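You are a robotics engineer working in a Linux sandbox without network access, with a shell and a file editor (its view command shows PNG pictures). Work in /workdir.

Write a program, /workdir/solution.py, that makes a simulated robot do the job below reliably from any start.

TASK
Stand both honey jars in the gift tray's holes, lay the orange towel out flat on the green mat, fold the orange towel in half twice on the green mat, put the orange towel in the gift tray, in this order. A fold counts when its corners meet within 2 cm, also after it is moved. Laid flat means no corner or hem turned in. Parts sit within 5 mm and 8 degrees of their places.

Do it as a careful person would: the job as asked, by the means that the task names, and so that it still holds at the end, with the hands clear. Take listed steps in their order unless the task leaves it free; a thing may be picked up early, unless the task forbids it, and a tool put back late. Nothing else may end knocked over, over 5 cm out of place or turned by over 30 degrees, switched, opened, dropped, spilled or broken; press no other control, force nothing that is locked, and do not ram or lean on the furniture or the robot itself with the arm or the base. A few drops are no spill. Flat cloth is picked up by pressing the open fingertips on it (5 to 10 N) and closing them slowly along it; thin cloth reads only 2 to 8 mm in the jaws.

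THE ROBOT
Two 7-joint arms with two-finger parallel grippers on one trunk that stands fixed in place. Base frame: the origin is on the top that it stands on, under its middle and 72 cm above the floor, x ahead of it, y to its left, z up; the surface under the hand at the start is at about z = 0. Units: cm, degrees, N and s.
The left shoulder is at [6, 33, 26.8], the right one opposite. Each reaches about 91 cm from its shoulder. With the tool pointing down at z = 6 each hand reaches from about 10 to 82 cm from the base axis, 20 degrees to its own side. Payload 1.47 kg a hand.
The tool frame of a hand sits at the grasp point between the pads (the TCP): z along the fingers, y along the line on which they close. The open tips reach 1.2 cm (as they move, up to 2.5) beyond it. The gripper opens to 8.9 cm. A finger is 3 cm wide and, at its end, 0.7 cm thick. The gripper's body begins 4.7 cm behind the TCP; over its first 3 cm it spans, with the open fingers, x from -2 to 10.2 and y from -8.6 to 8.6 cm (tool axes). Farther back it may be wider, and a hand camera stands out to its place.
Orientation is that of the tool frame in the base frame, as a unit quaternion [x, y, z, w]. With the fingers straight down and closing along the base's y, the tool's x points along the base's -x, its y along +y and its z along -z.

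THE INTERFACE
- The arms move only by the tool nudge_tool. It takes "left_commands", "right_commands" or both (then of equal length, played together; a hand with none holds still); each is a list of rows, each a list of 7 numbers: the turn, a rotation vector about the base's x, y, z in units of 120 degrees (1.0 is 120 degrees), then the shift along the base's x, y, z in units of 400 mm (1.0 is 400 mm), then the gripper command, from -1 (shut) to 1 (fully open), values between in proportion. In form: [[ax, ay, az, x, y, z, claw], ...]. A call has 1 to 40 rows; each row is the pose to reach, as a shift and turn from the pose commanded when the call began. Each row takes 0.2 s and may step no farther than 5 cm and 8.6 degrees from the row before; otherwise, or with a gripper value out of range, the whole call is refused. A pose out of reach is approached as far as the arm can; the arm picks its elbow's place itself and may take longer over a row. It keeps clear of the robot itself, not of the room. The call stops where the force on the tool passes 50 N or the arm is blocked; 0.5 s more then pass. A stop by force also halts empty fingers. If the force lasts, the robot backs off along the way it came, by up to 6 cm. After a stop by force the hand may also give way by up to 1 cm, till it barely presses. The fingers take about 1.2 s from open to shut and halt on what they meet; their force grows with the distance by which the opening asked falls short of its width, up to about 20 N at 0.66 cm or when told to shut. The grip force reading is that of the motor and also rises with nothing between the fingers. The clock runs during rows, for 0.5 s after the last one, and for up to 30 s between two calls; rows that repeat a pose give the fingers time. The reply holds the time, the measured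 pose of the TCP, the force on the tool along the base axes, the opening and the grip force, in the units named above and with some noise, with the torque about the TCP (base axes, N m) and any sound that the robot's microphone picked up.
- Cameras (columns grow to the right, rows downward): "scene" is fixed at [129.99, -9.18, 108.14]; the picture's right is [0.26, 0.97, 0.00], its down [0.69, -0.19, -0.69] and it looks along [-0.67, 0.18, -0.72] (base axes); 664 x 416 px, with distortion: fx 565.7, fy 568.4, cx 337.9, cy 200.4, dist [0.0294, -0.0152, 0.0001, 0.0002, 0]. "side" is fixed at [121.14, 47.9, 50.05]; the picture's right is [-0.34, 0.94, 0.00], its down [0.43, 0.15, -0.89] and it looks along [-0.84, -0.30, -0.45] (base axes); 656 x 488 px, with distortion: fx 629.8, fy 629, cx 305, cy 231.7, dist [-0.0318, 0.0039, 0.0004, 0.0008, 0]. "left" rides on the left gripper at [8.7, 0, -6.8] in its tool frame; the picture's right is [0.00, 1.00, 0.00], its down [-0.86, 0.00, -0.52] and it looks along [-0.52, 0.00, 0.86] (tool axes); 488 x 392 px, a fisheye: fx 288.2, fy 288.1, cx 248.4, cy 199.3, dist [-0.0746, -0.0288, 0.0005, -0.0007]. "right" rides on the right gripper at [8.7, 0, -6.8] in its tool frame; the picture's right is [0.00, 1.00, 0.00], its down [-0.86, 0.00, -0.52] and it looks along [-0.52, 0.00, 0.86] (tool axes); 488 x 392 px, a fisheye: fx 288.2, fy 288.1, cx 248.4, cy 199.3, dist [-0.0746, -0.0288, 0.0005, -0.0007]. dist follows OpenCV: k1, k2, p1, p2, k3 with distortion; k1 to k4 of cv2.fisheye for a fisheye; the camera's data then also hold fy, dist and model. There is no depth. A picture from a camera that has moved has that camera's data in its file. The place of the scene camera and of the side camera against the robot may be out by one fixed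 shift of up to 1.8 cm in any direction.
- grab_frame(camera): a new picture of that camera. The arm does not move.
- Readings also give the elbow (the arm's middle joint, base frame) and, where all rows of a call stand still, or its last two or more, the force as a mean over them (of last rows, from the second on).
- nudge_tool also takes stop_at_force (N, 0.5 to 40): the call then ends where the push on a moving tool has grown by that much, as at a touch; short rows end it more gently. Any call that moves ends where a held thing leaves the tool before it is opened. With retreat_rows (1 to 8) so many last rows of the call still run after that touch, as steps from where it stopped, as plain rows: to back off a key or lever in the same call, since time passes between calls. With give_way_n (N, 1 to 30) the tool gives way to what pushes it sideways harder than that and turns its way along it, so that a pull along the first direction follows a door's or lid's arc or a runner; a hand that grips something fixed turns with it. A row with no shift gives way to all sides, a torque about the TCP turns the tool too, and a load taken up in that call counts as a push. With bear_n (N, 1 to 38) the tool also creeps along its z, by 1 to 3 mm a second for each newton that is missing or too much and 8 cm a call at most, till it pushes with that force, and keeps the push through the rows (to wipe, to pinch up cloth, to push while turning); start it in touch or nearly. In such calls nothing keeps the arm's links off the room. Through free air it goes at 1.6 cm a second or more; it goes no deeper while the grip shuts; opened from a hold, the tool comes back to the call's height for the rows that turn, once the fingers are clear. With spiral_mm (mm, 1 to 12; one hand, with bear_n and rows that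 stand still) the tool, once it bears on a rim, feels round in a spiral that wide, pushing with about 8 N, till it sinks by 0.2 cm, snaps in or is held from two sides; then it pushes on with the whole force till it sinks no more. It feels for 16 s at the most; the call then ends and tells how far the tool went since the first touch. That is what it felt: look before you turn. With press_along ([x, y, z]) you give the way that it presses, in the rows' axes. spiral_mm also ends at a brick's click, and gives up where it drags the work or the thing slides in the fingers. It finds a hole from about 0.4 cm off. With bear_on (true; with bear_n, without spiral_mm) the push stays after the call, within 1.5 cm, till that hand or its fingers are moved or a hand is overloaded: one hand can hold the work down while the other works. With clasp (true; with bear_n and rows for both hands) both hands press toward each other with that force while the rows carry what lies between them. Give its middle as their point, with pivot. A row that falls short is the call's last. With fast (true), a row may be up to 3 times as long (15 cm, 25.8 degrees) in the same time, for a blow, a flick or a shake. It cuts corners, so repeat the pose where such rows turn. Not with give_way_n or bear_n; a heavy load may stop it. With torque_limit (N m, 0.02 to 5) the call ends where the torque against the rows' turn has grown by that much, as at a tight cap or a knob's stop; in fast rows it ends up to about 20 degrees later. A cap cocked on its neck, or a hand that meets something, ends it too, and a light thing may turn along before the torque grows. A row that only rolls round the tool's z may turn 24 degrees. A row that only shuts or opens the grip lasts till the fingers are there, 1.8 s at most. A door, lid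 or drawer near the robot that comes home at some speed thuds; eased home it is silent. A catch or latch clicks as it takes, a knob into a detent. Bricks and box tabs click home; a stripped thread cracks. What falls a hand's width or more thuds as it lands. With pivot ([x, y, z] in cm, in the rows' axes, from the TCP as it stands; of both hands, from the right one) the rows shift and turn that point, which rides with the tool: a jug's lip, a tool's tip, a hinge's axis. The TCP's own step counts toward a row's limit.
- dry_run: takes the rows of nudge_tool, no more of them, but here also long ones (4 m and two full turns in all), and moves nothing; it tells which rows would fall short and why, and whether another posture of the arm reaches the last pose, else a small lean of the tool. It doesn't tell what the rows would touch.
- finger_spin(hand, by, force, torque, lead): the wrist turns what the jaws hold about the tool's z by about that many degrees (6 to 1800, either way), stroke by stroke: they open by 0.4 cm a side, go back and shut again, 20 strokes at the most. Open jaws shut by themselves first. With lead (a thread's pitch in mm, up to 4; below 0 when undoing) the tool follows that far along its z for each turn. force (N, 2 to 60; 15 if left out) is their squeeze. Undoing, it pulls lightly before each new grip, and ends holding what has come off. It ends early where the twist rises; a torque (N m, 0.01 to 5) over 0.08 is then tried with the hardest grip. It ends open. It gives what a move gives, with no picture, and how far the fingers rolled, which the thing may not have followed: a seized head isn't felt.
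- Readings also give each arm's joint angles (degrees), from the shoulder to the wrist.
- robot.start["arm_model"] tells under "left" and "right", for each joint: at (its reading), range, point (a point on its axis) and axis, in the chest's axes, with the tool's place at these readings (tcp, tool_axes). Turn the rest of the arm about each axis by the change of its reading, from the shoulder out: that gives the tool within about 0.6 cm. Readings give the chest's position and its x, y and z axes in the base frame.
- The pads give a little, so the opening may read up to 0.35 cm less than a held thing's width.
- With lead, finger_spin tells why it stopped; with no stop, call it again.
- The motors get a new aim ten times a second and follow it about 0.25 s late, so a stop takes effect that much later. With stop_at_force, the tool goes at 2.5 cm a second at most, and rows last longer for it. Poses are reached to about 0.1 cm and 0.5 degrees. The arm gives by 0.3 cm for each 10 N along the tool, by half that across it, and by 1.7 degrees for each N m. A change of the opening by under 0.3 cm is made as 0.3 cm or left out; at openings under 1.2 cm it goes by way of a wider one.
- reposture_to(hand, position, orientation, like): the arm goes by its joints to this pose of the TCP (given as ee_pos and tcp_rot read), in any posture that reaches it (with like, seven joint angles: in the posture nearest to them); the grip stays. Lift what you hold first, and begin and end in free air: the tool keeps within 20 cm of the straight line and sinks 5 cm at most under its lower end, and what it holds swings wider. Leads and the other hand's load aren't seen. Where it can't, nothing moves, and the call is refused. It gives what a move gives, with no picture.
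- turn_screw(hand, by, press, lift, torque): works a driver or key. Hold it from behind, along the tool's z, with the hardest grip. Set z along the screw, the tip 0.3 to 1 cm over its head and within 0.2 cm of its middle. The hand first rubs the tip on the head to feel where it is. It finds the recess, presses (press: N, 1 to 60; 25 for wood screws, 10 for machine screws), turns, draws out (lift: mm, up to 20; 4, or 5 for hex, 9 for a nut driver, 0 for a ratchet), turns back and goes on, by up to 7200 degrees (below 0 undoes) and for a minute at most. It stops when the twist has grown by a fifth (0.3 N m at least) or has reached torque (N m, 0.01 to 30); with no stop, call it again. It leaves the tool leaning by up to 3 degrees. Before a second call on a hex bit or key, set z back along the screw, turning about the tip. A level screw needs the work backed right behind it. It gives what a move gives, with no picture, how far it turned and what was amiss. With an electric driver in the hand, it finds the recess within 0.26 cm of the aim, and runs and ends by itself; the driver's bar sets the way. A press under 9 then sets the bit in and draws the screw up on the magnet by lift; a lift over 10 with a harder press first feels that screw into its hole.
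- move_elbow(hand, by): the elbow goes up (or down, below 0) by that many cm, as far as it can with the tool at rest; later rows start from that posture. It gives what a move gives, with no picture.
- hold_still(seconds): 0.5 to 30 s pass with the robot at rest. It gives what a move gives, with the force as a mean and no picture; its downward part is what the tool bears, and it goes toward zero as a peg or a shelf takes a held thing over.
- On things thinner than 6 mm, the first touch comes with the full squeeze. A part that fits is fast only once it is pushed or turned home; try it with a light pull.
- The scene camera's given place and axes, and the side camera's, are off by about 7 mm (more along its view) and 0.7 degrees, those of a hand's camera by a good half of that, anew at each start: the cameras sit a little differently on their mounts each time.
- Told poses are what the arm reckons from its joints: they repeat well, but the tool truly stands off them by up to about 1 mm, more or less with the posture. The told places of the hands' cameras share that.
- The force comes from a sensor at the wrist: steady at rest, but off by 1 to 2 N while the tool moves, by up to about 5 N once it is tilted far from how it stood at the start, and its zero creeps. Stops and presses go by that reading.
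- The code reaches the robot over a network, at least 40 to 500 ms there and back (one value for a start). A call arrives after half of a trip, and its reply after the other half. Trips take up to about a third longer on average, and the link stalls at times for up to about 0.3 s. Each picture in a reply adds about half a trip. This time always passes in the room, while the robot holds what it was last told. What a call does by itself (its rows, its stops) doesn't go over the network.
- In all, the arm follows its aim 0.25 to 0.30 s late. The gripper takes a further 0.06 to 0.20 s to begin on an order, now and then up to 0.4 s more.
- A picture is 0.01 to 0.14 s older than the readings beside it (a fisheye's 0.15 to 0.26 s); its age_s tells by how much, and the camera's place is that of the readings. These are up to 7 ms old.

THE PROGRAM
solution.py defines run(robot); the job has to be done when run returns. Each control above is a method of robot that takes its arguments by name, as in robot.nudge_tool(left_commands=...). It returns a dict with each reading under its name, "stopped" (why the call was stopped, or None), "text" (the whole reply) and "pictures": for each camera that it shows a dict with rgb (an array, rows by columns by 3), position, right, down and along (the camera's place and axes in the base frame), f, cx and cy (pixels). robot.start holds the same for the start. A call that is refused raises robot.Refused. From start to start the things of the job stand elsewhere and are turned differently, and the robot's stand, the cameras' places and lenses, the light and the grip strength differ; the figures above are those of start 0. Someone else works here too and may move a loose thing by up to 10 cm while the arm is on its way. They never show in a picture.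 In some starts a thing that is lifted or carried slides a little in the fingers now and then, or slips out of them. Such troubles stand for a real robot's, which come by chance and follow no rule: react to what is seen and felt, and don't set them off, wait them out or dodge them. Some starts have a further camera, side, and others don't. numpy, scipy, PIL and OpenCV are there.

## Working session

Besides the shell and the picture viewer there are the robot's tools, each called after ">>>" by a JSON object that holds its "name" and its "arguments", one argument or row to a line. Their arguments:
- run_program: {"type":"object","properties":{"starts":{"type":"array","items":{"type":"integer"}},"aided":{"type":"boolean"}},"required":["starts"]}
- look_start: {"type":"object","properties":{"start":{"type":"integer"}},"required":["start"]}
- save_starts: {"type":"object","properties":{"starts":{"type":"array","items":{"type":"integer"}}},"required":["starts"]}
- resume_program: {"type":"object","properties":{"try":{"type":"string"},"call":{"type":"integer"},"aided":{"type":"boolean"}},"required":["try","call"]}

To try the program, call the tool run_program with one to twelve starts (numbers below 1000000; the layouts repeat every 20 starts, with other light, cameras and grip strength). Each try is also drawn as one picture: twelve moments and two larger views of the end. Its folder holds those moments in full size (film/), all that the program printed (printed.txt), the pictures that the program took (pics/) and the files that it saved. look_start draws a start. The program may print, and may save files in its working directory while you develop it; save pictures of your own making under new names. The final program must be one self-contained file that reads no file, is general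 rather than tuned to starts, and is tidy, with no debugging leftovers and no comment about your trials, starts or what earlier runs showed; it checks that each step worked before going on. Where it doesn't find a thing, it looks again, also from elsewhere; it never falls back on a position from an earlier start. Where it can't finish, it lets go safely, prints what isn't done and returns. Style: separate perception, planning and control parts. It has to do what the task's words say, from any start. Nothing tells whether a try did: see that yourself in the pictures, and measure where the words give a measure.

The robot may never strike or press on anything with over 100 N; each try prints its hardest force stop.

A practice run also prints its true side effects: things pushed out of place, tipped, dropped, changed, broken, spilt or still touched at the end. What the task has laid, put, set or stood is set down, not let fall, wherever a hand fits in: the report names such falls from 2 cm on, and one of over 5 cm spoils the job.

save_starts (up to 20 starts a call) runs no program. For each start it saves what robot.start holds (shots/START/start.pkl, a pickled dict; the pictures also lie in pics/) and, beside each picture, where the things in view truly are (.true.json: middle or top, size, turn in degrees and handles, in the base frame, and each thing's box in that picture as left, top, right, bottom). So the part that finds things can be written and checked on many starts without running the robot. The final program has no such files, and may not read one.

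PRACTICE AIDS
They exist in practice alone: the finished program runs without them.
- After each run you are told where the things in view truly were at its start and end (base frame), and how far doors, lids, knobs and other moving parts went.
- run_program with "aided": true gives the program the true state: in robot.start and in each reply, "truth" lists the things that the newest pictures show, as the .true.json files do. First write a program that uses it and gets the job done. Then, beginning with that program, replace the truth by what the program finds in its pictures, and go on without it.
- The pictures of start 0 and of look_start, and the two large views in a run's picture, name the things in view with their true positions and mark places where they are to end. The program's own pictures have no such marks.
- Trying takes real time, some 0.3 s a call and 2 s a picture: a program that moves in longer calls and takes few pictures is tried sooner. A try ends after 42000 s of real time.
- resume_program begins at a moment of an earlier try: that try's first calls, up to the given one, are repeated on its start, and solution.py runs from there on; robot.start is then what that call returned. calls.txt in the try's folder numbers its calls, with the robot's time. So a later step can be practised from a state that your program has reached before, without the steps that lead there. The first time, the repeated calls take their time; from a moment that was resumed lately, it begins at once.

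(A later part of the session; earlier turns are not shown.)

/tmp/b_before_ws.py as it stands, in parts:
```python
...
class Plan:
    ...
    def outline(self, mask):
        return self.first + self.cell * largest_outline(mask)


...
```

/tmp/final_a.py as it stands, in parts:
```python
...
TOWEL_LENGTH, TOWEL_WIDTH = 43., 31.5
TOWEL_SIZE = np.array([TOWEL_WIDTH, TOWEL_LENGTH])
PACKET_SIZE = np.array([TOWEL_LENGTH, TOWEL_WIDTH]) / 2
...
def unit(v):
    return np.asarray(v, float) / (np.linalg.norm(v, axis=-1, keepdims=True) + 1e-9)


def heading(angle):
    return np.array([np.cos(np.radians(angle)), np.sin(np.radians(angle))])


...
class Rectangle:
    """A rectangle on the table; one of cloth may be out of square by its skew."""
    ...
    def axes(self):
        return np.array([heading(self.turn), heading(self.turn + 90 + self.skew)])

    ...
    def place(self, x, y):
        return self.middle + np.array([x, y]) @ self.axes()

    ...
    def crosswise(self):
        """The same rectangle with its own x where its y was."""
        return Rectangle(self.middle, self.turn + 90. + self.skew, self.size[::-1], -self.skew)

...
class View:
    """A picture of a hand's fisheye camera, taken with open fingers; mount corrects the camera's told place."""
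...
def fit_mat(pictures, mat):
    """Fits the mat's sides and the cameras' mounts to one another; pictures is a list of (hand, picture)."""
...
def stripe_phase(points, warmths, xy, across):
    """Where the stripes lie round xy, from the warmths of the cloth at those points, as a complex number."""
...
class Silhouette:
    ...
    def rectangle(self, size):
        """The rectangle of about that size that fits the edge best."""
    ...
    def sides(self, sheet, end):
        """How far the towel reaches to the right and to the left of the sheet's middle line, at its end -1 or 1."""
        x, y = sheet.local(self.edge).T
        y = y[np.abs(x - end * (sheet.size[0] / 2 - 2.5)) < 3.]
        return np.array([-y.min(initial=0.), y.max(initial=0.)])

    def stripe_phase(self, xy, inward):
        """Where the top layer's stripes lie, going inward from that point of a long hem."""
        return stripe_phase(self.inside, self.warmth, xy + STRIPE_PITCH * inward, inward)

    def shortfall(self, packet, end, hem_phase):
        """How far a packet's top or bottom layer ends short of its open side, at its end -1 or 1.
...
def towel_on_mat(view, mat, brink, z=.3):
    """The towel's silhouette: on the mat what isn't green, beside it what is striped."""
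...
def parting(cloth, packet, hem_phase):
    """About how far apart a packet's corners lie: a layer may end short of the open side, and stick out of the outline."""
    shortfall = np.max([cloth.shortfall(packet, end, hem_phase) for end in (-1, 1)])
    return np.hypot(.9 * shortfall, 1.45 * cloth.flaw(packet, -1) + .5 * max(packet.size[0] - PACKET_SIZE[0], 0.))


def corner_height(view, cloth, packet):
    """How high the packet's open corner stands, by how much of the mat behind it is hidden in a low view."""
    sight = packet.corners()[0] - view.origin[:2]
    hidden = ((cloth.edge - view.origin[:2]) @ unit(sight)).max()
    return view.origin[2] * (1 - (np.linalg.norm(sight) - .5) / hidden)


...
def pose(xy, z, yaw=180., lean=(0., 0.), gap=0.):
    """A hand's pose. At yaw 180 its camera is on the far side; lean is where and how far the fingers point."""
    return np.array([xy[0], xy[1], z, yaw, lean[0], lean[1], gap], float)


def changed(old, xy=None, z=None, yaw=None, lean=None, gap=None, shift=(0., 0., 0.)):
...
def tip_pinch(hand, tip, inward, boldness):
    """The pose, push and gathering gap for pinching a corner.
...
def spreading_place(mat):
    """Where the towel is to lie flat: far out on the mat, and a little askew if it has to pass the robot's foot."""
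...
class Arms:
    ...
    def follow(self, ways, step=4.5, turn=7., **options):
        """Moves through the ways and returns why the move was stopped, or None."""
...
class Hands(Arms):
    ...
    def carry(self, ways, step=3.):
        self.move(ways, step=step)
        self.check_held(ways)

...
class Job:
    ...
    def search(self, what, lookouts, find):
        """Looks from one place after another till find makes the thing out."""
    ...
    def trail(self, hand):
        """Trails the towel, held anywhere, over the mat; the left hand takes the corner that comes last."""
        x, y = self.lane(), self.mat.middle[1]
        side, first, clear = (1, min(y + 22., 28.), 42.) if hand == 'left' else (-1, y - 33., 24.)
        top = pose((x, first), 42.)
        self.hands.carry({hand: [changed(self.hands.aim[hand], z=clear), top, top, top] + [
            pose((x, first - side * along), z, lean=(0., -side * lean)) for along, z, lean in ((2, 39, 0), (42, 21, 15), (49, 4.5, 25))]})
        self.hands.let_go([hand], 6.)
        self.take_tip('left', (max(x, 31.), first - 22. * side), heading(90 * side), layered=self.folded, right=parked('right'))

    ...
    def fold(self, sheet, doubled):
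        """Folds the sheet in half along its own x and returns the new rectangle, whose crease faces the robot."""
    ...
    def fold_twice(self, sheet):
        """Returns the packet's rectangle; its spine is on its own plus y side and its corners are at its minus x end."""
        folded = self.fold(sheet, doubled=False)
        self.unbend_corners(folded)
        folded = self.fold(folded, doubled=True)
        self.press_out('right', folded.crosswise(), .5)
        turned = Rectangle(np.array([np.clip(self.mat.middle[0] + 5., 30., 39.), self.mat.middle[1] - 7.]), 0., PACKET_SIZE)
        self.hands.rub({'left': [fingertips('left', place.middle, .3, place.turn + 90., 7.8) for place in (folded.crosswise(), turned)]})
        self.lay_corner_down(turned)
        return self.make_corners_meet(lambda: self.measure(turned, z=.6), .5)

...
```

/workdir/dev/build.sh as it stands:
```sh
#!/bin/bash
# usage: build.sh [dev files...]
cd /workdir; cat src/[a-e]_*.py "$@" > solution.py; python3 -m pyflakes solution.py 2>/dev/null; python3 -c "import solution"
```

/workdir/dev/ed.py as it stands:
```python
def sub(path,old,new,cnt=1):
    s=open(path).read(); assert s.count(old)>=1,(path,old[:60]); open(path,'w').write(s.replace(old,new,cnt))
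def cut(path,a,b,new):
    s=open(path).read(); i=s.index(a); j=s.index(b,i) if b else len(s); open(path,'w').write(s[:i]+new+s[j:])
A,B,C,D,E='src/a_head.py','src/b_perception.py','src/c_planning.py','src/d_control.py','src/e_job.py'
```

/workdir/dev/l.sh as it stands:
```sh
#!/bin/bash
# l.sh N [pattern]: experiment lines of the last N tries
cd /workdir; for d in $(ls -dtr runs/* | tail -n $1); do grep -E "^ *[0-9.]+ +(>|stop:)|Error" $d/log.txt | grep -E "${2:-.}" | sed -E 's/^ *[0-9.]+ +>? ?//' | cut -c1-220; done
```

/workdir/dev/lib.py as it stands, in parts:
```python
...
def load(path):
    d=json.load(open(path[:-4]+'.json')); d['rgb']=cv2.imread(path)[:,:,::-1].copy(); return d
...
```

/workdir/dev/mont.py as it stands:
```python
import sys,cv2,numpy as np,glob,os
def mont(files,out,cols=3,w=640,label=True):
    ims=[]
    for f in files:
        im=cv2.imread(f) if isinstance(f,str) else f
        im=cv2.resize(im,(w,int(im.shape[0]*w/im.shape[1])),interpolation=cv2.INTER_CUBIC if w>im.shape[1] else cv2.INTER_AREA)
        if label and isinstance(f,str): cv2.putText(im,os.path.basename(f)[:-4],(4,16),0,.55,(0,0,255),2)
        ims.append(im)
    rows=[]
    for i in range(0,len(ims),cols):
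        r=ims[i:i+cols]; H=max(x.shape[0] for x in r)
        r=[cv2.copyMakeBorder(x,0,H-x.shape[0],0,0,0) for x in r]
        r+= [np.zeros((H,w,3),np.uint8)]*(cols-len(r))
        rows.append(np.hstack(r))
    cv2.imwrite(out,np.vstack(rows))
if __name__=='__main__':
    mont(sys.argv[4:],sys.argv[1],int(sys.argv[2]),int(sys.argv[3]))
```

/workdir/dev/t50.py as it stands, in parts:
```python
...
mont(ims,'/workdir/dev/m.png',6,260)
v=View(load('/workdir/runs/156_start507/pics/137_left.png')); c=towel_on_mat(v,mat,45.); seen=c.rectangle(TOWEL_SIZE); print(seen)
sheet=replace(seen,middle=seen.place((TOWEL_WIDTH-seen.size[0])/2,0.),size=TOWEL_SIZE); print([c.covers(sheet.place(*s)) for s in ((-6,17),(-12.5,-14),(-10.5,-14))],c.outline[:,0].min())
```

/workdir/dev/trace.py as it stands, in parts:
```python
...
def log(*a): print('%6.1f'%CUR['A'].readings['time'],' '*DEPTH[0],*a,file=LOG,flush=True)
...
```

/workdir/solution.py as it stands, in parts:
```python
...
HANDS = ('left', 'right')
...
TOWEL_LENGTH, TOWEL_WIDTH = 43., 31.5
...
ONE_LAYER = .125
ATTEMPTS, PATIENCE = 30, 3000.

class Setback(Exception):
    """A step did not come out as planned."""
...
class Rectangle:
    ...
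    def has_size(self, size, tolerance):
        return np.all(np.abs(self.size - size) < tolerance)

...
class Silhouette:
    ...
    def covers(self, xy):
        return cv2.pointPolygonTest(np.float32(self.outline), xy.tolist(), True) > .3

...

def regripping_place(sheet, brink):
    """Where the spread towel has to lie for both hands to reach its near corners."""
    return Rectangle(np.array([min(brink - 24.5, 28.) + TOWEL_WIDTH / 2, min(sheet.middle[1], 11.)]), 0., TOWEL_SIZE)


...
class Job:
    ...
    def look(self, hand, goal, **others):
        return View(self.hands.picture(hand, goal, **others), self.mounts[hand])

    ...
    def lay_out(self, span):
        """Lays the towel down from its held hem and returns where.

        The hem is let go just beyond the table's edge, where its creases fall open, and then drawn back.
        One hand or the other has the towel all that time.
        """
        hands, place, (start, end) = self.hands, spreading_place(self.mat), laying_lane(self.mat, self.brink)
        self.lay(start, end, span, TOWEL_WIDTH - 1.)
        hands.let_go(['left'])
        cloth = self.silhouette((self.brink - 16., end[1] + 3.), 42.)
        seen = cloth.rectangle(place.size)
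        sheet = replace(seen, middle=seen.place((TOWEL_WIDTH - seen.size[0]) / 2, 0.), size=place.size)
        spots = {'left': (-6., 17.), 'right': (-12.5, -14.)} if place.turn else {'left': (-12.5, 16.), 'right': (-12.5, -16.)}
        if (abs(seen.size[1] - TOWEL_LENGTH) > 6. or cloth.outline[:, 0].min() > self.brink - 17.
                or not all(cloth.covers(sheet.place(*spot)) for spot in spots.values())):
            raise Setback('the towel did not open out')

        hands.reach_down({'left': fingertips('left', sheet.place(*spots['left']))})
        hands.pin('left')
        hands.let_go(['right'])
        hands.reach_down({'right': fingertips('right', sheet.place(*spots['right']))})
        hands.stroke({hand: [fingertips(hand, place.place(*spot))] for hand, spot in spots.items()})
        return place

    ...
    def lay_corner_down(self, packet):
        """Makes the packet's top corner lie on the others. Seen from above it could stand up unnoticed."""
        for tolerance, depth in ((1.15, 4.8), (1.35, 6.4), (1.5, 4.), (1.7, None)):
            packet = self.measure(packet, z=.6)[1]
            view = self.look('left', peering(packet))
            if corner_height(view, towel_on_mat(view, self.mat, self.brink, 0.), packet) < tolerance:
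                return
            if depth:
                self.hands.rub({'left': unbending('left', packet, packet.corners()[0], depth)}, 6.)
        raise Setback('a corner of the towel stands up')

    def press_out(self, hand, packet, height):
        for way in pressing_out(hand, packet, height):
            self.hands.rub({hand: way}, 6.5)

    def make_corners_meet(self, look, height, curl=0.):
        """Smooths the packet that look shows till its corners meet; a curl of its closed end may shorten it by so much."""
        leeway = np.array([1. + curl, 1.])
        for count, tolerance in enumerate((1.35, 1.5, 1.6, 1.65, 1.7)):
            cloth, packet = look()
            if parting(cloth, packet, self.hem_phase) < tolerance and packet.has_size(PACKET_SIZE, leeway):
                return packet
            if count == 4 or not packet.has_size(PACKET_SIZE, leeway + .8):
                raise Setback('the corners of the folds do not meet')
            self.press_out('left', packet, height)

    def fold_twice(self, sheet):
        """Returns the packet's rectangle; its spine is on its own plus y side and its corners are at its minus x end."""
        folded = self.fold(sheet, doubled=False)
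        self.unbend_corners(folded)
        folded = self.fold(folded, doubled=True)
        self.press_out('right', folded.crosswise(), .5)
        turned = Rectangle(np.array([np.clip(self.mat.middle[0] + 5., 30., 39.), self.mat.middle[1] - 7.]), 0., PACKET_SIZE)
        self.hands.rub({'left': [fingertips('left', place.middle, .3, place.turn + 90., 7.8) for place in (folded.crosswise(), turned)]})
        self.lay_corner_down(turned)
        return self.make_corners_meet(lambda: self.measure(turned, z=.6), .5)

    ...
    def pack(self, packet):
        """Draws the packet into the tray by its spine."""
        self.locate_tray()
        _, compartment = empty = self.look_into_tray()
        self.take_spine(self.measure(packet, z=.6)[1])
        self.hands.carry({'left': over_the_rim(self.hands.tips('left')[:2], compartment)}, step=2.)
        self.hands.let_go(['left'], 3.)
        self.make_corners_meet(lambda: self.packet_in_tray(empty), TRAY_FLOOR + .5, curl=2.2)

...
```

```bash
cd /workdir && dev/l.sh 4
```

```text
2 None 2.5 hang [ 10.   15.8  12.9   6.7 -18.3   6. ] laid [ 27.   16.3   0.1  19.3 -17.4   0.1] hem 34.6 open 0.75
14 None 2.5 hang [ 10.4  14.9  12.8   7.6 -18.2   6. ] laid [ 25.8  18.2   0.1  19.2 -17.5   0.1] hem 36.3 open 0.75
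2 [(30.0, 99), (19.0, 16.0), (15.0, 11.5), (8.0, 5.2), (0.8, 0.0)] 2.5 hang [ 10.4  15.5  12.8   5.9 -18.1   6. ] laid [ 25.5  16.5   0.1  19.2 -17.5   0.1] hem 34.6 open 0.74
14 [(30.0, 99), (19.0, 16.0), (15.0, 11.5), (8.0, 5.2), (0.8, 0.0)] 2.5 hang [ 10.4  14.9  12.8   7.6 -18.2   6. ] laid [ 25.6  15.6   0.1  19.2 -17.5   0.1] hem 33.7 open 0.74
```

```bash
cd /workdir && ls runs/158_start336/film; python3 dev/mont.py dev/m.png 3 560 $(ls runs/158_start336/film/*.png | sed -n '1p;6p;12p'); grep -E "gather|stretch|let_go| tip " runs/149_start336/log.txt | awk '$1>150 && $1<260' | cut -c1-200
```

```text
00_252s.png
01_252s.png
02_252s.png
03_267s.png
04_267s.png
05_267s.png
06_267s.png
07_267s.png
08_267s.png
09_267s.png
10_267s.png
11_267s.png
 164.2     gather  l[34.8,3.8,4.6] w0.27 r[31.0,-51.1,28.0] w8.87 C[[35.1,3.8,2.4],[12.4,11.4,0.5],[34.8,32.5,0.1],[17.6,27.8,0.1]] o0.41 top5.8 d[24.0,30.8,17.8,29.8,28.8,17.2] m[26.6,22.6]
 177.4    tip [26.2  3.4] [0.2 1. ] l[25.8,36.9,29.0] w0.27 r[24.0,8.0,27.4] w8.87 C[[26.2,36.9,26.9],[27.3,32.2,0.1],[26.4,3.6,0.5],[17.6,20.5,0.2]] o0.25 top27.3 d[27.2,28.6,19.1,32.5,42.5,15.2] m[2
 179.8    tip [26.2  3.4] [0.2 1. ] l[25.9,36.9,29.0] w0.27 r[24.1,8.0,27.5] w8.87 C[[26.2,36.9,26.9],[27.3,32.2,0.1],[26.4,3.6,0.5],[17.6,20.5,0.2]] o0.25 top27.3 d[27.2,28.6,19.1,32.5,42.5,15.2] m[2
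 193.1    gather  l[25.9,36.9,29.0] w0.27 r[26.7,5.8,4.3] w1.09 C[[26.2,36.9,26.9],[26.9,31.3,0.1],[26.5,5.4,2.0],[17.6,20.2,0.2]] o0.25 top27.3 d[27.4,26.0,17.4,32.6,40.2,14.5] m[25.9,25.8]
 203.5    stretch 46.68 l[40.9,30.8,32.5] w0.27 r[41.0,-16.1,32.5] w1.09 C[[41.3,30.8,30.4],[42.7,7.0,13.9],[40.8,-16.5,30.2],[41.9,-1.8,5.5]] o0.20 top31.6 d[29.0,28.7,28.8,41.0,47.3,12.2] m[40.4,6.1
 219.3    let_go  l[21.7,30.6,3.5] w0.27 r[20.9,-16.0,9.3] w4.01 C[[21.4,30.7,1.5],[33.0,9.3,0.6],[20.9,-17.7,1.2],[38.4,-1.3,0.1]] o0.46 top3.0 d[24.4,29.6,24.0,36.3,48.4,11.9] m[22.1,6.4]
 221.7    tip [38.4 -1.5] [-1.   0.2] l[21.7,30.6,3.5] w0.27 r[27.0,-0.6,27.4] w8.87 C[[21.4,30.7,1.5],[33.0,9.3,0.6],[20.9,-17.7,1.2],[38.4,-1.3,0.1]] o0.46 top3.0 d[24.4,29.6,24.0,36.3,48.4,11.9] m[
 242.1    gather  l[21.7,30.6,3.5] w0.27 r[36.0,-1.1,4.3] w0.27 C[[21.4,30.7,1.4],[34.9,9.2,0.6],[22.3,-17.7,0.8],[36.6,-0.9,1.1]] o0.47 top2.9 d[25.4,29.7,22.1,35.1,48.4,10.3] m[23.4,6.3]
 251.0    stretch 37.77 l[30.1,33.5,36.4] w0.20 r[30.0,-4.5,36.5] w0.27 C[[30.4,33.5,34.4],[27.3,27.9,15.2],[25.0,-4.7,7.2],[30.2,-5.1,33.4]] o0.17 top35.1 d[20.2,33.6,26.7,38.6,47.2,37.8] m[28.5,14.1
```

View /workdir/dev/m.png

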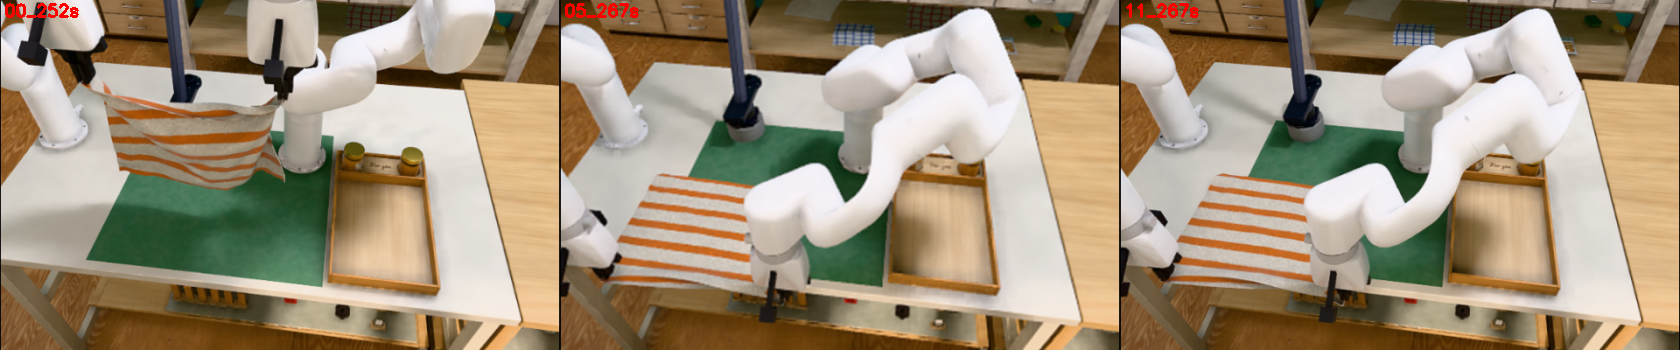

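```bash
cd /workdir && cat > dev/t53.py <<'EOF'
import sys,re,glob,json,numpy as np
for f in sorted(glob.glob('/workdir/runs/1[3-9][0-9]_start*/log.txt')):
    if int(f.split('/')[3][:3])<int(sys.argv[1]): continue
    out=[]
    for l in open(f):
        w=l.split()
        if len(w)<2: continue
        m=re.search(r'C(\[\[.*?\]\])',l)
        if not m:
            if w[1]=='unbending': out.append('u')
            continue
        C=np.array(json.loads(m.group(1))); z=np.ptp(C[:,2]); D=max(np.linalg.norm(a-b) for a in C for b in C)
        if w[1]=='fold': out=['F%.1f'%z]
        elif w[1]=='press_out': out.append('p%.1f'%z)
        elif w[1]=='height': out.append('h%.1f(%.1f)'%(z,float(w[2])))
        elif w[1]=='take_spine': out.append('|')
        elif w[1]=='let_go' and '|' in out: out.append('T%.1f'%z)
        elif w[1]=='pack' or w[1:3]==['!!','pack']: print(f.split('/')[3].replace('start',''),*out,'D%.1f'%D)
EOF
python3 dev/t53.py 138 | awk '{printf "%s;  ", $0; if (NR%2==0) print ""}'
```

```text
138_186 F0.9 p0.8 p0.8 | T1.0 D1.1;  138_190 F1.2 p1.3 p1.1 | T1.2 p1.2 D1.4;  
138_194 F0.8 p0.6 p6.1 p0.9 | T0.9 p0.9 p0.8 D0.9;  138_196 F0.9 p0.9 | T0.9 p0.8 p0.8 D1.2;  
138_197 F1.0 p1.0 p1.0 | T1.3 p1.1 D1.2;  138_198 F1.2 p1.0 p1.1 | T1.3 p1.2 D1.3;  
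139_200 F1.1 p1.1 | T1.2 D1.2;  139_201 F1.4 p1.0 | T1.1 D1.3;  
139_202 F0.8 p0.8 p0.9 | T0.8 p0.6 D1.3;  139_205 F1.0 p0.8 | T0.9 p0.9 D1.4;  
139_207 F1.8 p1.9 | T2.3 D2.6;  139_209 F0.9 p0.7 p0.8 p0.7 | T0.9 p0.8 p0.8 D2.4;  
139_209 F1.6 p1.6 p1.8 | T2.0 p1.6 D1.7;  139_211 F1.1 p0.8 p0.9 | T1.0 D1.3;  
139_213 F1.4 p0.8 p0.7 | T0.9 p0.8 p0.7 D0.8;  139_214 F0.9 p0.8 p0.9 | T1.0 D1.1;  
139_217 F0.5 p0.4 | T0.6 D0.9;  139_219 F1.0 p0.8 | T0.9 D0.9;  
141_203 F0.9 p0.9 h0.9(1.1) | T1.0 D1.2;  141_204 F0.5 p0.8 h0.7(0.6) p0.7 p0.8 | T1.6 p2.1 p1.8 D1.9;  
141_204 F1.5 p1.6 h1.5(1.1) p1.6 p1.6 | T1.6 p1.6 D1.6;  141_208 F1.4 p1.2 h1.2(1.3) u h0.6(0.8) | T0.9 p1.0 D1.0;  
141_215 F1.2 p0.7 h0.7(0.9) p0.7 | T0.9 p0.9 D1.1;  141_218 F0.9 p0.8 h1.1(1.3) u h0.4(0.5) p0.3 | T0.5 D0.6;  
141_229 F0.9 p1.0 h1.1(1.1) p1.0 | T1.2 D1.4;  141_236 F0.7 p1.1 h1.1(1.2) u h0.4(0.8) p0.5 | T0.6 D1.0;  
144_241 F0.7 p0.6 h0.6(0.8) p0.6 | T0.8 D1.1;  144_244 F1.0 p0.6 h0.6(0.6) p0.6 p0.6 | T0.9 p0.9 D1.0;  
144_246 F0.5 p0.6 h0.7(0.7) p0.6 | T0.6 D0.8;  144_247 F1.0 p0.9 h0.9(1.1) | T1.0 D1.1;  
144_248 F0.6 p0.7 h0.7(0.8) | T0.8 p0.9 D1.0;  144_249 F1.4 p1.0 h0.9(1.1) | T1.1 D1.2;  
144_250 F0.8 p0.7 h0.7(0.7) p0.7 | T0.8 p0.6 D0.8;  144_252 F0.7 p0.8 h0.8(1.1) | T1.0 D1.1;  
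144_256 F1.1 p1.1 h1.1(1.3) u h0.5(0.7) | T0.5 D1.2;  145_260 F1.2 p0.7 h0.9(0.7) p0.8 p0.9 p0.8 D2.4;  
145_267 F1.5 p0.8 h0.8(0.9) p0.7 p0.7 D1.2;  146_281 F0.9 p0.7 h0.8(1.0) p0.8 | T0.8 p0.8 D0.9;  
146_283 F0.8 p1.1 h1.1(0.8) p1.2 p1.2 p1.2 | T1.3 p1.3 D1.6;  146_296 F1.0 p0.7 h0.8(0.8) p0.7 p0.7 p0.7 p0.6 | T0.9 D1.1;  
146_297 F0.7 p0.6 h0.6(0.8) p0.5 | T1.0 p0.9 D1.1;  146_316 F1.3 p0.8 h0.8(0.8) p0.8 p0.8 | T0.9 D1.1;  
149_320 F0.9 p0.7 h0.8(1.0) p0.7 | T0.7 p0.6 p0.6 p0.7 p0.7 D0.9;  149_321 F0.8 p0.6 h0.6(0.9) p0.5 | T0.6 D1.0;  
149_323 F1.4 p1.2 h1.3(1.7) u h0.9(1.2) | T1.1 D1.3;  149_327 F0.8 p0.7 h0.7(0.9) | T0.7 D0.9;  
149_331 F1.1 p0.9 h0.9(1.0) p0.7 p0.6 | T0.8 D1.0;  149_333 F0.4 p0.2 h0.2(0.2) p0.2 | T1.0 D1.8;  
149_334 F1.3 p1.1 h1.2(1.3) u h1.0(1.1) | T1.0 D1.1;  149_338 F1.2 p0.8 h0.8(0.9) p0.8 | T1.1 D1.2;  
```

```bash
cd /workdir && cat > dev/t54.py <<'EOF'
import sys,re,glob,json,numpy as np
rows=[]
for f in sorted(glob.glob('/workdir/runs/1[3-9][0-9]_start*/log.txt')):
    if int(f.split('/')[3][:3])<int(sys.argv[1]): continue
    L=[l for l in open(f) if len(l.split())>1]
    for i,l in enumerate(L):
        w=l.split()
        if w[1]!='stretch': continue
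        P=[np.array(json.loads(x)) for x in re.findall(r' [lr](\[.*?\])',l)]; m=re.search(r'C(\[\[.*?\]\])',l)
        if not m or abs(P[0][2]-32.5)>1.5: continue
        C=np.array(json.loads(m.group(1))); d=[np.linalg.norm(C-p+[0,0,2.5],axis=1) for p in P]; a,b=[x.argmin() for x in d]
        kind='same' if a==b else 'DIAG' if (a-b)%2==0 else 'LONG' if a+b==3 else 'short'
        nxt=next((' '.join(x.split()[1:]).split(' l[')[0] for x in L[i+1:] if x.split()[1] in('trail','smooth_corners','spread','END') or x.split()[1]=='!!' and 'gather' not in x),'')
        nxt='FLAT' if 'True' in nxt or nxt.startswith('spread') else 'NF' if 'False' in nxt or 'lie flat' in nxt else nxt[-12:].replace(' ','_')
        rows.append((float(w[2]),kind,d[0].min(),d[1].min(),nxt))
rows.sort()
print('; '.join('%.1f %s %.0f/%.0f %s'%r for r in rows if r[0]<46))
from collections import Counter
print(Counter(r[4] for r in rows if r[0]>=46))
EOF
python3 dev/t54.py 138
cat > dev/t55.py <<'EOF'
exec(open('/workdir/dev/lib.py').read())
def P(s,n): return load(glob.glob(f'/workdir/runs/156_start{s}/pics/{n:03d}_*.png')[0])
pics=[('left',P(505,n)) for n in (8,11,14)]+[('right',P(505,n)) for n in (17,19)]
mat,M=fit_mat(pics,Rectangle(np.array([40,5.5]),0.,np.array([46.,51.]))); V=lambda n:View(P(505,n),M['left'])
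n=max(int(os.path.basename(f)[:3]) for f in glob.glob('/workdir/runs/156_start505/pics/*left.json') if abs(json.load(open(f))['position'][2]-46)<.8)
c=towel_on_mat(V(n),mat,65.); s=c.rectangle(TOWEL_SIZE); hp=sum(c.stripe_phase(s.place(-s.size[0]/2,y),s.axes()[0]) for y in (-8.,0.,8.))
for n in (388,392,403):
    c=towel_on_mat(V(n),mat,65.,.6); p=c.rectangle(PACKET_SIZE); print(n,c.shortfall(p,-1,hp),parting(c,p,hp),c.sides(p,-1),p.size)
    if n==388: print('height',corner_height(V(390),towel_on_mat(V(390),mat,65.,0.),p))
EOF
python3 dev/t55.py
```

```text
33.5 DIAG 8/5 trail; 35.4 DIAG 8/9 trail; 36.3 LONG 7/3 trail; 36.8 DIAG 3/3 trail; 37.2 DIAG 1/7 trail; 37.4 LONG 10/2 trail; 37.6 DIAG 7/5 trail; 37.8 LONG 11/2 trail; 38.0 DIAG 2/2 trail; 38.0 DIAG 2/1 trail; 38.3 DIAG 1/2 trail; 38.6 DIAG 2/10 trail; 38.9 DIAG 8/3 trail; 39.0 DIAG 2/2 trail; 39.0 DIAG 3/3 trail; 39.0 DIAG 2/1 trail; 39.2 DIAG 5/1 NF; 39.6 DIAG 5/1 FLAT; 39.8 LONG 1/4 NF; 39.9 DIAG 2/5 not_open_out; 40.0 DIAG 10/1 FLAT; 40.1 DIAG 3/8 it_should_be; 40.4 DIAG 4/2 FLAT; 40.5 DIAG 3/3 rs_are_empty; 40.8 DIAG 3/3 NF; 41.1 DIAG 6/1 FLAT; 41.1 DIAG 3/4 rs_are_empty; 41.4 DIAG 8/2 NF; 41.4 DIAG 1/2 it_should_be; 41.5 DIAG 0/1 NF; 41.5 DIAG 2/2 it_should_be; 41.6 DIAG 10/3 it_should_be; 41.6 DIAG 3/5 NF; 41.7 DIAG 3/4 NF; 41.8 DIAG 3/4 NF; 41.8 DIAG 1/4 NF; 41.9 DIAG 2/2 FLAT; 42.0 DIAG 0/1 it_should_be; 42.1 DIAG 3/3 NF; 42.1 DIAG 1/2 FLAT; 42.2 DIAG 2/3 d_a_long_hem; 42.7 DIAG 1/4 NF; 42.9 DIAG 1/2 d_a_long_hem; 43.0 DIAG 1/3 out_of_shape; 43.1 DIAG 2/2 out_of_shape; 43.1 DIAG 3/2 NF; 43.2 DIAG 3/6 ad_dev_limit; 43.2 DIAG 7/2 out_of_shape; 43.7 DIAG 1/0 not_open_out; 44.0 DIAG 1/4 FLAT; 44.0 DIAG 1/1 FLAT; 44.0 DIAG 1/4 NF; 44.0 DIAG 4/1 NF; 44.3 DIAG 2/0 FLAT; 44.4 DIAG 0/1 FLAT; 44.4 DIAG 4/1 ad_dev_limit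; 44.4 DIAG 2/1 FLAT; 44.5 DIAG 5/0 not_open_out; 44.7 DIAG 1/3 rs_are_empty; 44.8 DIAG 3/3 FLAT; 44.8 DIAG 1/1 ad_dev_limit; 44.8 DIAG 2/2 it_should_be; 44.9 DIAG 5/0 FLAT; 44.9 DIAG 1/5 FLAT; 44.9 DIAG 1/1 d_a_long_hem; 44.9 DIAG 0/5 d_a_long_hem; 44.9 DIAG 6/2 NF; 45.0 DIAG 4/1 ad_dev_limit; 45.1 DIAG 4/2 d_a_long_hem; 45.3 DIAG 4/0 FLAT; 45.3 DIAG 1/0 ad_dev_limit; 45.4 DIAG 1/3 FLAT; 45.5 DIAG 1/3 FLAT; 45.5 DIAG 1/0 ad_dev_limit; 45.5 DIAG 2/1 FLAT; 45.5 DIAG 1/0 NF; 45.7 DIAG 2/1 d_a_long_hem; 45.7 DIAG 2/1 not_open_out; 45.8 DIAG 1/5 FLAT; 45.9 DIAG 1/3 not_open_out; 45.9 DIAG 1/0 FLAT; 46.0 DIAG 3/2 NF
Counter({'FLAT': 69, 'NF': 20, 'ad_dev_limit': 16, 'not_open_out': 8, 'd_a_long_hem': 5, 'rs_are_empty': 4, 'out_of_shape': 1, 'it_should_be': 1, 'END': 1})
388 (np.float64(1.3871668851034809), np.float64(-0.1356596558229768)) 1.4791360738871653 [8.21 8.17] [21.93 16.2 ]
height 1.280991751486617
392 (np.float64(1.383112264223683), np.float64(-0.12229343327071263)) 1.4658426979569672 [8.22 8.16] [21.93 16.21]
403 (np.float64(1.1705491006637878), np.float64(0.24898612227171313)) 1.388499624759868 [8.28 8.18] [21.88 16.26]
```

```bash
cd /workdir && sed -i 's/rows.append((float(w\[2\]),kind,d\[0\].min(),d\[1\].min(),nxt))/rows.append((float(w[2]),kind,d[0].min(),d[1].min(),nxt)); X.append((float(w[2]),f.split("\/")[3].replace("start",""),w[0],re.findall(r" w([\\d.]+)",l),np.round([d[0].min(),d[1].min()]),np.sort(C[:,2])[:2],nxt))/; s/^rows=\[\]/rows=[]; X=[]/; s/^print(.; .*$//' dev/t54.py && cat >> dev/t54.py <<'EOF'
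for x in sorted(X,key=lambda x:x[0]):
    if 37.9<x[0]<44 and x[4].max()<4: print(*x)
EOF
python3 dev/t54.py 138
```

```text
Counter({'FLAT': 69, 'NF': 20, 'ad_dev_limit': 16, 'not_open_out': 8, 'd_a_long_hem': 5, 'rs_are_empty': 4, 'out_of_shape': 1, 'it_should_be': 1, 'END': 1})
37.95 147_307 244.0 ['0.37', '0.33'] [2. 2.] [16.3 28.7] trail
38.01 141_206 1185.9 ['0.35', '0.41'] [2. 1.] [29.7 29.8] trail
38.29 141_206 674.9 ['0.27', '0.57'] [1. 2.] [ 6.1 29.1] trail
38.96 141_229 195.4 ['1.20', '0.36'] [2. 2.] [ 8.5 14.4] trail
38.97 139_216 733.4 ['0.32', '0.53'] [3. 3.] [10.1 11.3] trail
38.98 139_202 420.3 ['0.28', '0.28'] [2. 1.] [ 7.1 15.5] trail
40.55 141_237 635.2 ['0.29', '0.36'] [3. 3.] [10.9 12.4] rs_are_empty
40.81 149_333 544.7 ['0.28', '0.24'] [3. 3.] [ 6.  14.8] NF
41.44 139_216 2040.0 ['0.36', '0.32'] [1. 2.] [ 8.  13.4] it_should_be
41.46 144_242 1338.9 ['0.36', '0.43'] [0. 1.] [ 8.7 10.6] NF
41.54 146_296 306.1 ['0.29', '0.43'] [2. 2.] [14.7 16.9] it_should_be
41.92 138_180 708.5 ['0.41', '0.36'] [2. 2.] [ 8.9 12. ] FLAT
41.95 149_329 554.8 ['0.35', '0.35'] [0. 1.] [19.3 21.9] it_should_be
42.08 144_253 1534.7 ['0.36', '0.29'] [3. 3.] [12.2 12.6] NF
42.15 138_184 593.1 ['0.36', '0.36'] [1. 2.] [ 6.8 14.6] FLAT
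42.25 144_257 380.4 ['0.32', '0.36'] [2. 3.] [ 5.7 13.1] d_a_long_hem
42.85 139_216 1139.8 ['0.36', '0.29'] [1. 2.] [ 9.1 24.9] d_a_long_hem
43.0 146_280 685.0 ['0.39', '0.31'] [1. 3.] [ 9.3 10.2] out_of_shape
43.12 139_216 820.3 ['0.32', '1.08'] [3. 2.] [ 8.8 14.2] NF
43.12 146_280 448.0 ['0.39', '0.28'] [2. 2.] [ 7.5 11.5] out_of_shape
43.67 141_206 1277.5 ['0.32', '0.27'] [1. 0.] [ 8.3 21.3] not_open_out
```

```bash
cd /workdir && cat > dev/t56.py <<'EOF'
import sys,re,glob,json,numpy as np
X=[]
for f in sorted(glob.glob('/workdir/runs/14[0-9]_start*/log.txt')):
    L=[l for l in open(f) if len(l.split())>1]
    for i,l in enumerate(L):
        w=l.split()
        if w[1]!='height' or any('unbending' in x for x in L[i+1:i+3]): continue
        m=re.search(r'C(\[\[.*?\]\])',l); sf=next((x.split() for x in L[i+1:i+5] if ' shortfall ' in x),None)
        if m and sf: X.append((np.ptp(np.array(json.loads(m.group(1)))[:,2]),float(w[2]),float(sf[2])))
X=np.array(X); A=np.c_[X[:,1:],np.ones(len(X))]; c=np.linalg.lstsq(A,X[:,0],rcond=None)[0]; print(len(X),c,np.std(A@c-X[:,0]),np.std(X[:,1]-X[:,0]))
print(' '.join('%.1f:%+.1f'%(x[2],x[0]-x[1]) for x in X[np.argsort(X[:,2])]))
EOF
python3 dev/t56.py
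```

```text
39 [ 0.85241403  0.21926966 -0.21338114] 0.14502133889683788 0.16682359475977407
0.5:-0.2 0.6:-0.4 0.6:-0.2 0.7:-0.2 0.7:-0.1 0.9:-0.1 0.9:-0.1 1.0:-0.3 1.0:-0.2 1.0:+0.2 1.1:-0.2 1.1:+0.1 1.1:-0.2 1.1:-0.3 1.1:-0.0 1.2:-0.0 1.2:-0.2 1.2:-0.2 1.2:-0.1 1.2:+0.0 1.2:-0.0 1.3:+0.0 1.3:-0.1 1.3:-0.3 1.3:-0.0 1.3:-0.2 1.4:+0.4 1.4:-0.1 1.4:-0.2 1.4:+0.0 1.5:-0.0 1.5:-0.2 1.5:-0.2 1.5:-0.1 1.6:+0.1 1.7:+0.3 1.7:+0.3 1.7:+0.1 2.2:-0.0
```

```bash
cd /workdir && cp -r src /tmp/src156 && cat > /tmp/e.py <<'EOF'
exec(open('dev/ed.py').read())
sub(C,'min(sheet.middle[1], 11.)','min(sheet.middle[1], 13.5)')
sub(E,'((1.15, 4.8), (1.35, 6.4), (1.5, 4.), (1.7, None))','((.95, 4.8), (1.25, 6.4), (1.45, 4.), (1.7, None))')
sub(A,'30, 3000.','30, 4500.')
sub(C,'def regripping_place','''def dragging_spots(cloth, sheet, place):
    """For each hand the spot of the sheet by which it draws it to its place, as near to the leading hem as can be."""
    spots = ((-6., 17.), (-12.5, -14.)) if place.turn else ((-12.5, 16.), (-12.5, -16.))
    return {hand: next(((x + more, y) for more in (0., 1.5, 3.) if cloth.covers(sheet.place(x + more, y))), None)
            for hand, (x, y) in zip(HANDS, spots)}


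def regripping_place''')
cut(E,"        spots = {'left': (-6., 17.)","            raise Setback('the towel did not open out')",'''        spots = dragging_spots(cloth, sheet, place)
        if abs(seen.size[1] - TOWEL_LENGTH) > 6. or cloth.outline[:, 0].min() > self.brink - 17. or None in spots.values():
''')
cut(E,'    def make_corners_meet','    def fold_twice','''    def make_corners_meet(self, look, height, moved=False):
        """Smooths the packet that look shows till its corners meet.

        One that was moved is smoothed in any case, for its hidden layers, and may be shortened by a curl of its closed end.
        """
        leeway = np.array([3.2 if moved else 1., 1.])
        for count, tolerance in enumerate((0. if moved else 1.35, 1.45, 1.55, 1.65, 1.7)):
            cloth, packet = look()
            if parting(cloth, packet, self.hem_phase) < tolerance and packet.has_size(PACKET_SIZE, leeway):
                return packet
            if count == 4 or not packet.has_size(PACKET_SIZE, leeway + .8):
                raise Setback('the corners of the folds do not meet')
            self.press_out('left', packet, height)

''')
sub(E,'curl=2.2','moved=True')
EOF
python3 /tmp/e.py; dev/build.sh; awk 'length>130 {print FILENAME": "FNR": "$0}' solution.py
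```

```text
solution.py: 1023:             self.follow({hand: [changed(self.aim[hand], shift=(*apart * unit(offset), 0.))] for hand, apart in zip(HANDS, (3., -6.))},
solution.py: 1352:             pose((x, first - side * along), z, lean=(0., -side * lean)) for along, z, lean in ((2, 39, 0), (42, 21, 15), (49, 4.5, 25))]})
solution.py: 1561:         hands.move({hand: [changed(hands.aim[hand], shift=(-3., 0., 0.), lean=hands.aim[hand][4:6] - [7., 0.])] for hand in HANDS}, step=1.5)
solution.py: 1609:         self.hands.rub({'left': [fingertips('left', place.middle, .3, place.turn + 90., 7.8) for place in (folded.crosswise(), turned)]})
```

```bash
cd /workdir && cat > /tmp/e.py <<'EOF'
exec(open('dev/ed.py').read())
sub(D,'''            self.follow({hand: [changed(self.aim[hand], shift=(*apart * unit(offset), 0.))] for hand, apart in zip(HANDS, (3., -6.))},
                        step=.5, stop_at_force=12.)''','''            self.follow({hand: [changed(self.aim[hand], shift=(*apart * unit(offset), 0.))]
                         for hand, apart in zip(HANDS, (3., -6.))}, step=.5, stop_at_force=12.)''')
sub(E,'''        self.hands.carry({hand: [changed(self.hands.aim[hand], z=clear), top, top, top] + [
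            pose((x, first - side * along), z, lean=(0., -side * lean)) for along, z, lean in ((2, 39, 0), (42, 21, 15), (49, 4.5, 25))]})''',
'''        descent = [pose((x, first - side * along), z, lean=(0., -side * lean))
                   for along, z, lean in ((2, 39, 0), (42, 21, 15), (49, 4.5, 25))]
        self.hands.carry({hand: [changed(self.hands.aim[hand], z=clear), top, top, top, *descent]})''')
sub(E,'''lean=hands.aim[hand][4:6] - [7., 0.])] for hand in HANDS}, step=1.5)''','''lean=hands.aim[hand][4:6] - [7., 0.])]
                    for hand in HANDS}, step=1.5)''')
sub(E,'''        folded = self.fold(folded, doubled=True)
        self.press_out('right', folded.crosswise(), .5)''','''        packet = self.fold(folded, doubled=True).crosswise()
        self.press_out('right', packet, .5)''')
sub(E,'for place in (folded.crosswise(), turned)]','for place in (packet, turned)]')
EOF
python3 /tmp/e.py; dev/build.sh; awk 'length>130' solution.py | wc -l; cp solution.py /tmp/final_b.py
cat > /tmp/t.py <<'EOF'
exec(open('/workdir/dev/lib.py').read())
mat=Rectangle(np.array([20,15.5]),0.,np.array([46.,51.]))
v=View(load('/workdir/runs/156_start507/pics/137_left.png')); c=towel_on_mat(v,mat,45.); seen=c.rectangle(TOWEL_SIZE)
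sheet=replace(seen,middle=seen.place((TOWEL_WIDTH-seen.size[0])/2,0.),size=TOWEL_SIZE); s=dragging_spots(c,sheet,spreading_place(mat)); print(s,None in s.values())
for y in (32.,34.6,36.): print(tip_pinch('left',np.array([20.5,y+1.9]),heading(-48.),1))
EOF
python3 /tmp/t.py; diff /tmp/final_a.py solution.py | grep '^>' | cut -c1-150
```

```text
0
{'left': (-6.0, 17.0), 'right': (-11.0, -14.0)} False
({'left': array([ 22.71,  32.58,   2.72, 222.  , -12.71, -12.79,   4.4 ])}, 7.0, 1.3)
({'left': array([ 22.62,  35.1 ,   2.7 , 222.  , -10.48, -10.78,   4.4 ])}, 7.0, 1.3)
({'left': array([ 22.62,  36.5 ,   2.7 , 222.  , -10.48, -10.78,   4.4 ])}, 7.0, 1.3)
> ATTEMPTS, PATIENCE = 30, 4500.
> def dragging_spots(cloth, sheet, place):
>     """For each hand the spot of the sheet by which it draws it to its place, as near to the leading hem as can be."""
>     spots = ((-6., 17.), (-12.5, -14.)) if place.turn else ((-12.5, 16.), (-12.5, -16.))
>     return {hand: next(((x + more, y) for more in (0., 1.5, 3.) if cloth.covers(sheet.place(x + more, y))), None)
>             for hand, (x, y) in zip(HANDS, spots)}
> 
> 
>     return Rectangle(np.array([min(brink - 24.5, 28.) + TOWEL_WIDTH / 2, min(sheet.middle[1], 13.5)]), 0., TOWEL_SIZE)
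>             self.follow({hand: [changed(self.aim[hand], shift=(*apart * unit(offset), 0.))]
>                          for hand, apart in zip(HANDS, (3., -6.))}, step=.5, stop_at_force=12.)
>         descent = [pose((x, first - side * along), z, lean=(0., -side * lean))
>                    for along, z, lean in ((2, 39, 0), (42, 21, 15), (49, 4.5, 25))]
>         self.hands.carry({hand: [changed(self.hands.aim[hand], z=clear), top, top, top, *descent]})
>         spots = dragging_spots(cloth, sheet, place)
>         if abs(seen.size[1] - TOWEL_LENGTH) > 6. or cloth.outline[:, 0].min() > self.brink - 17. or None in spots.values():
>         hands.move({hand: [changed(hands.aim[hand], shift=(-3., 0., 0.), lean=hands.aim[hand][4:6] - [7., 0.])]
>                     for hand in HANDS}, step=1.5)
>         for tolerance, depth in ((.95, 4.8), (1.25, 6.4), (1.45, 4.), (1.7, None)):
>     def make_corners_meet(self, look, height, moved=False):
>         """Smooths the packet that look shows till its corners meet.
> 
>         One that was moved is smoothed in any case, for its hidden layers, and may be shortened by a curl of its closed end.
>         """
>         leeway = np.array([3.2 if moved else 1., 1.])
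>         for count, tolerance in enumerate((0. if moved else 1.35, 1.45, 1.55, 1.65, 1.7)):
>         packet = self.fold(folded, doubled=True).crosswise()
>         self.press_out('right', packet, .5)
>         self.hands.rub({'left': [fingertips('left', place.middle, .3, place.turn + 90., 7.8) for place in (packet, turned)]})
>         self.make_corners_meet(lambda: self.packet_in_tray(empty), TRAY_FLOOR + .5, moved=True)
```

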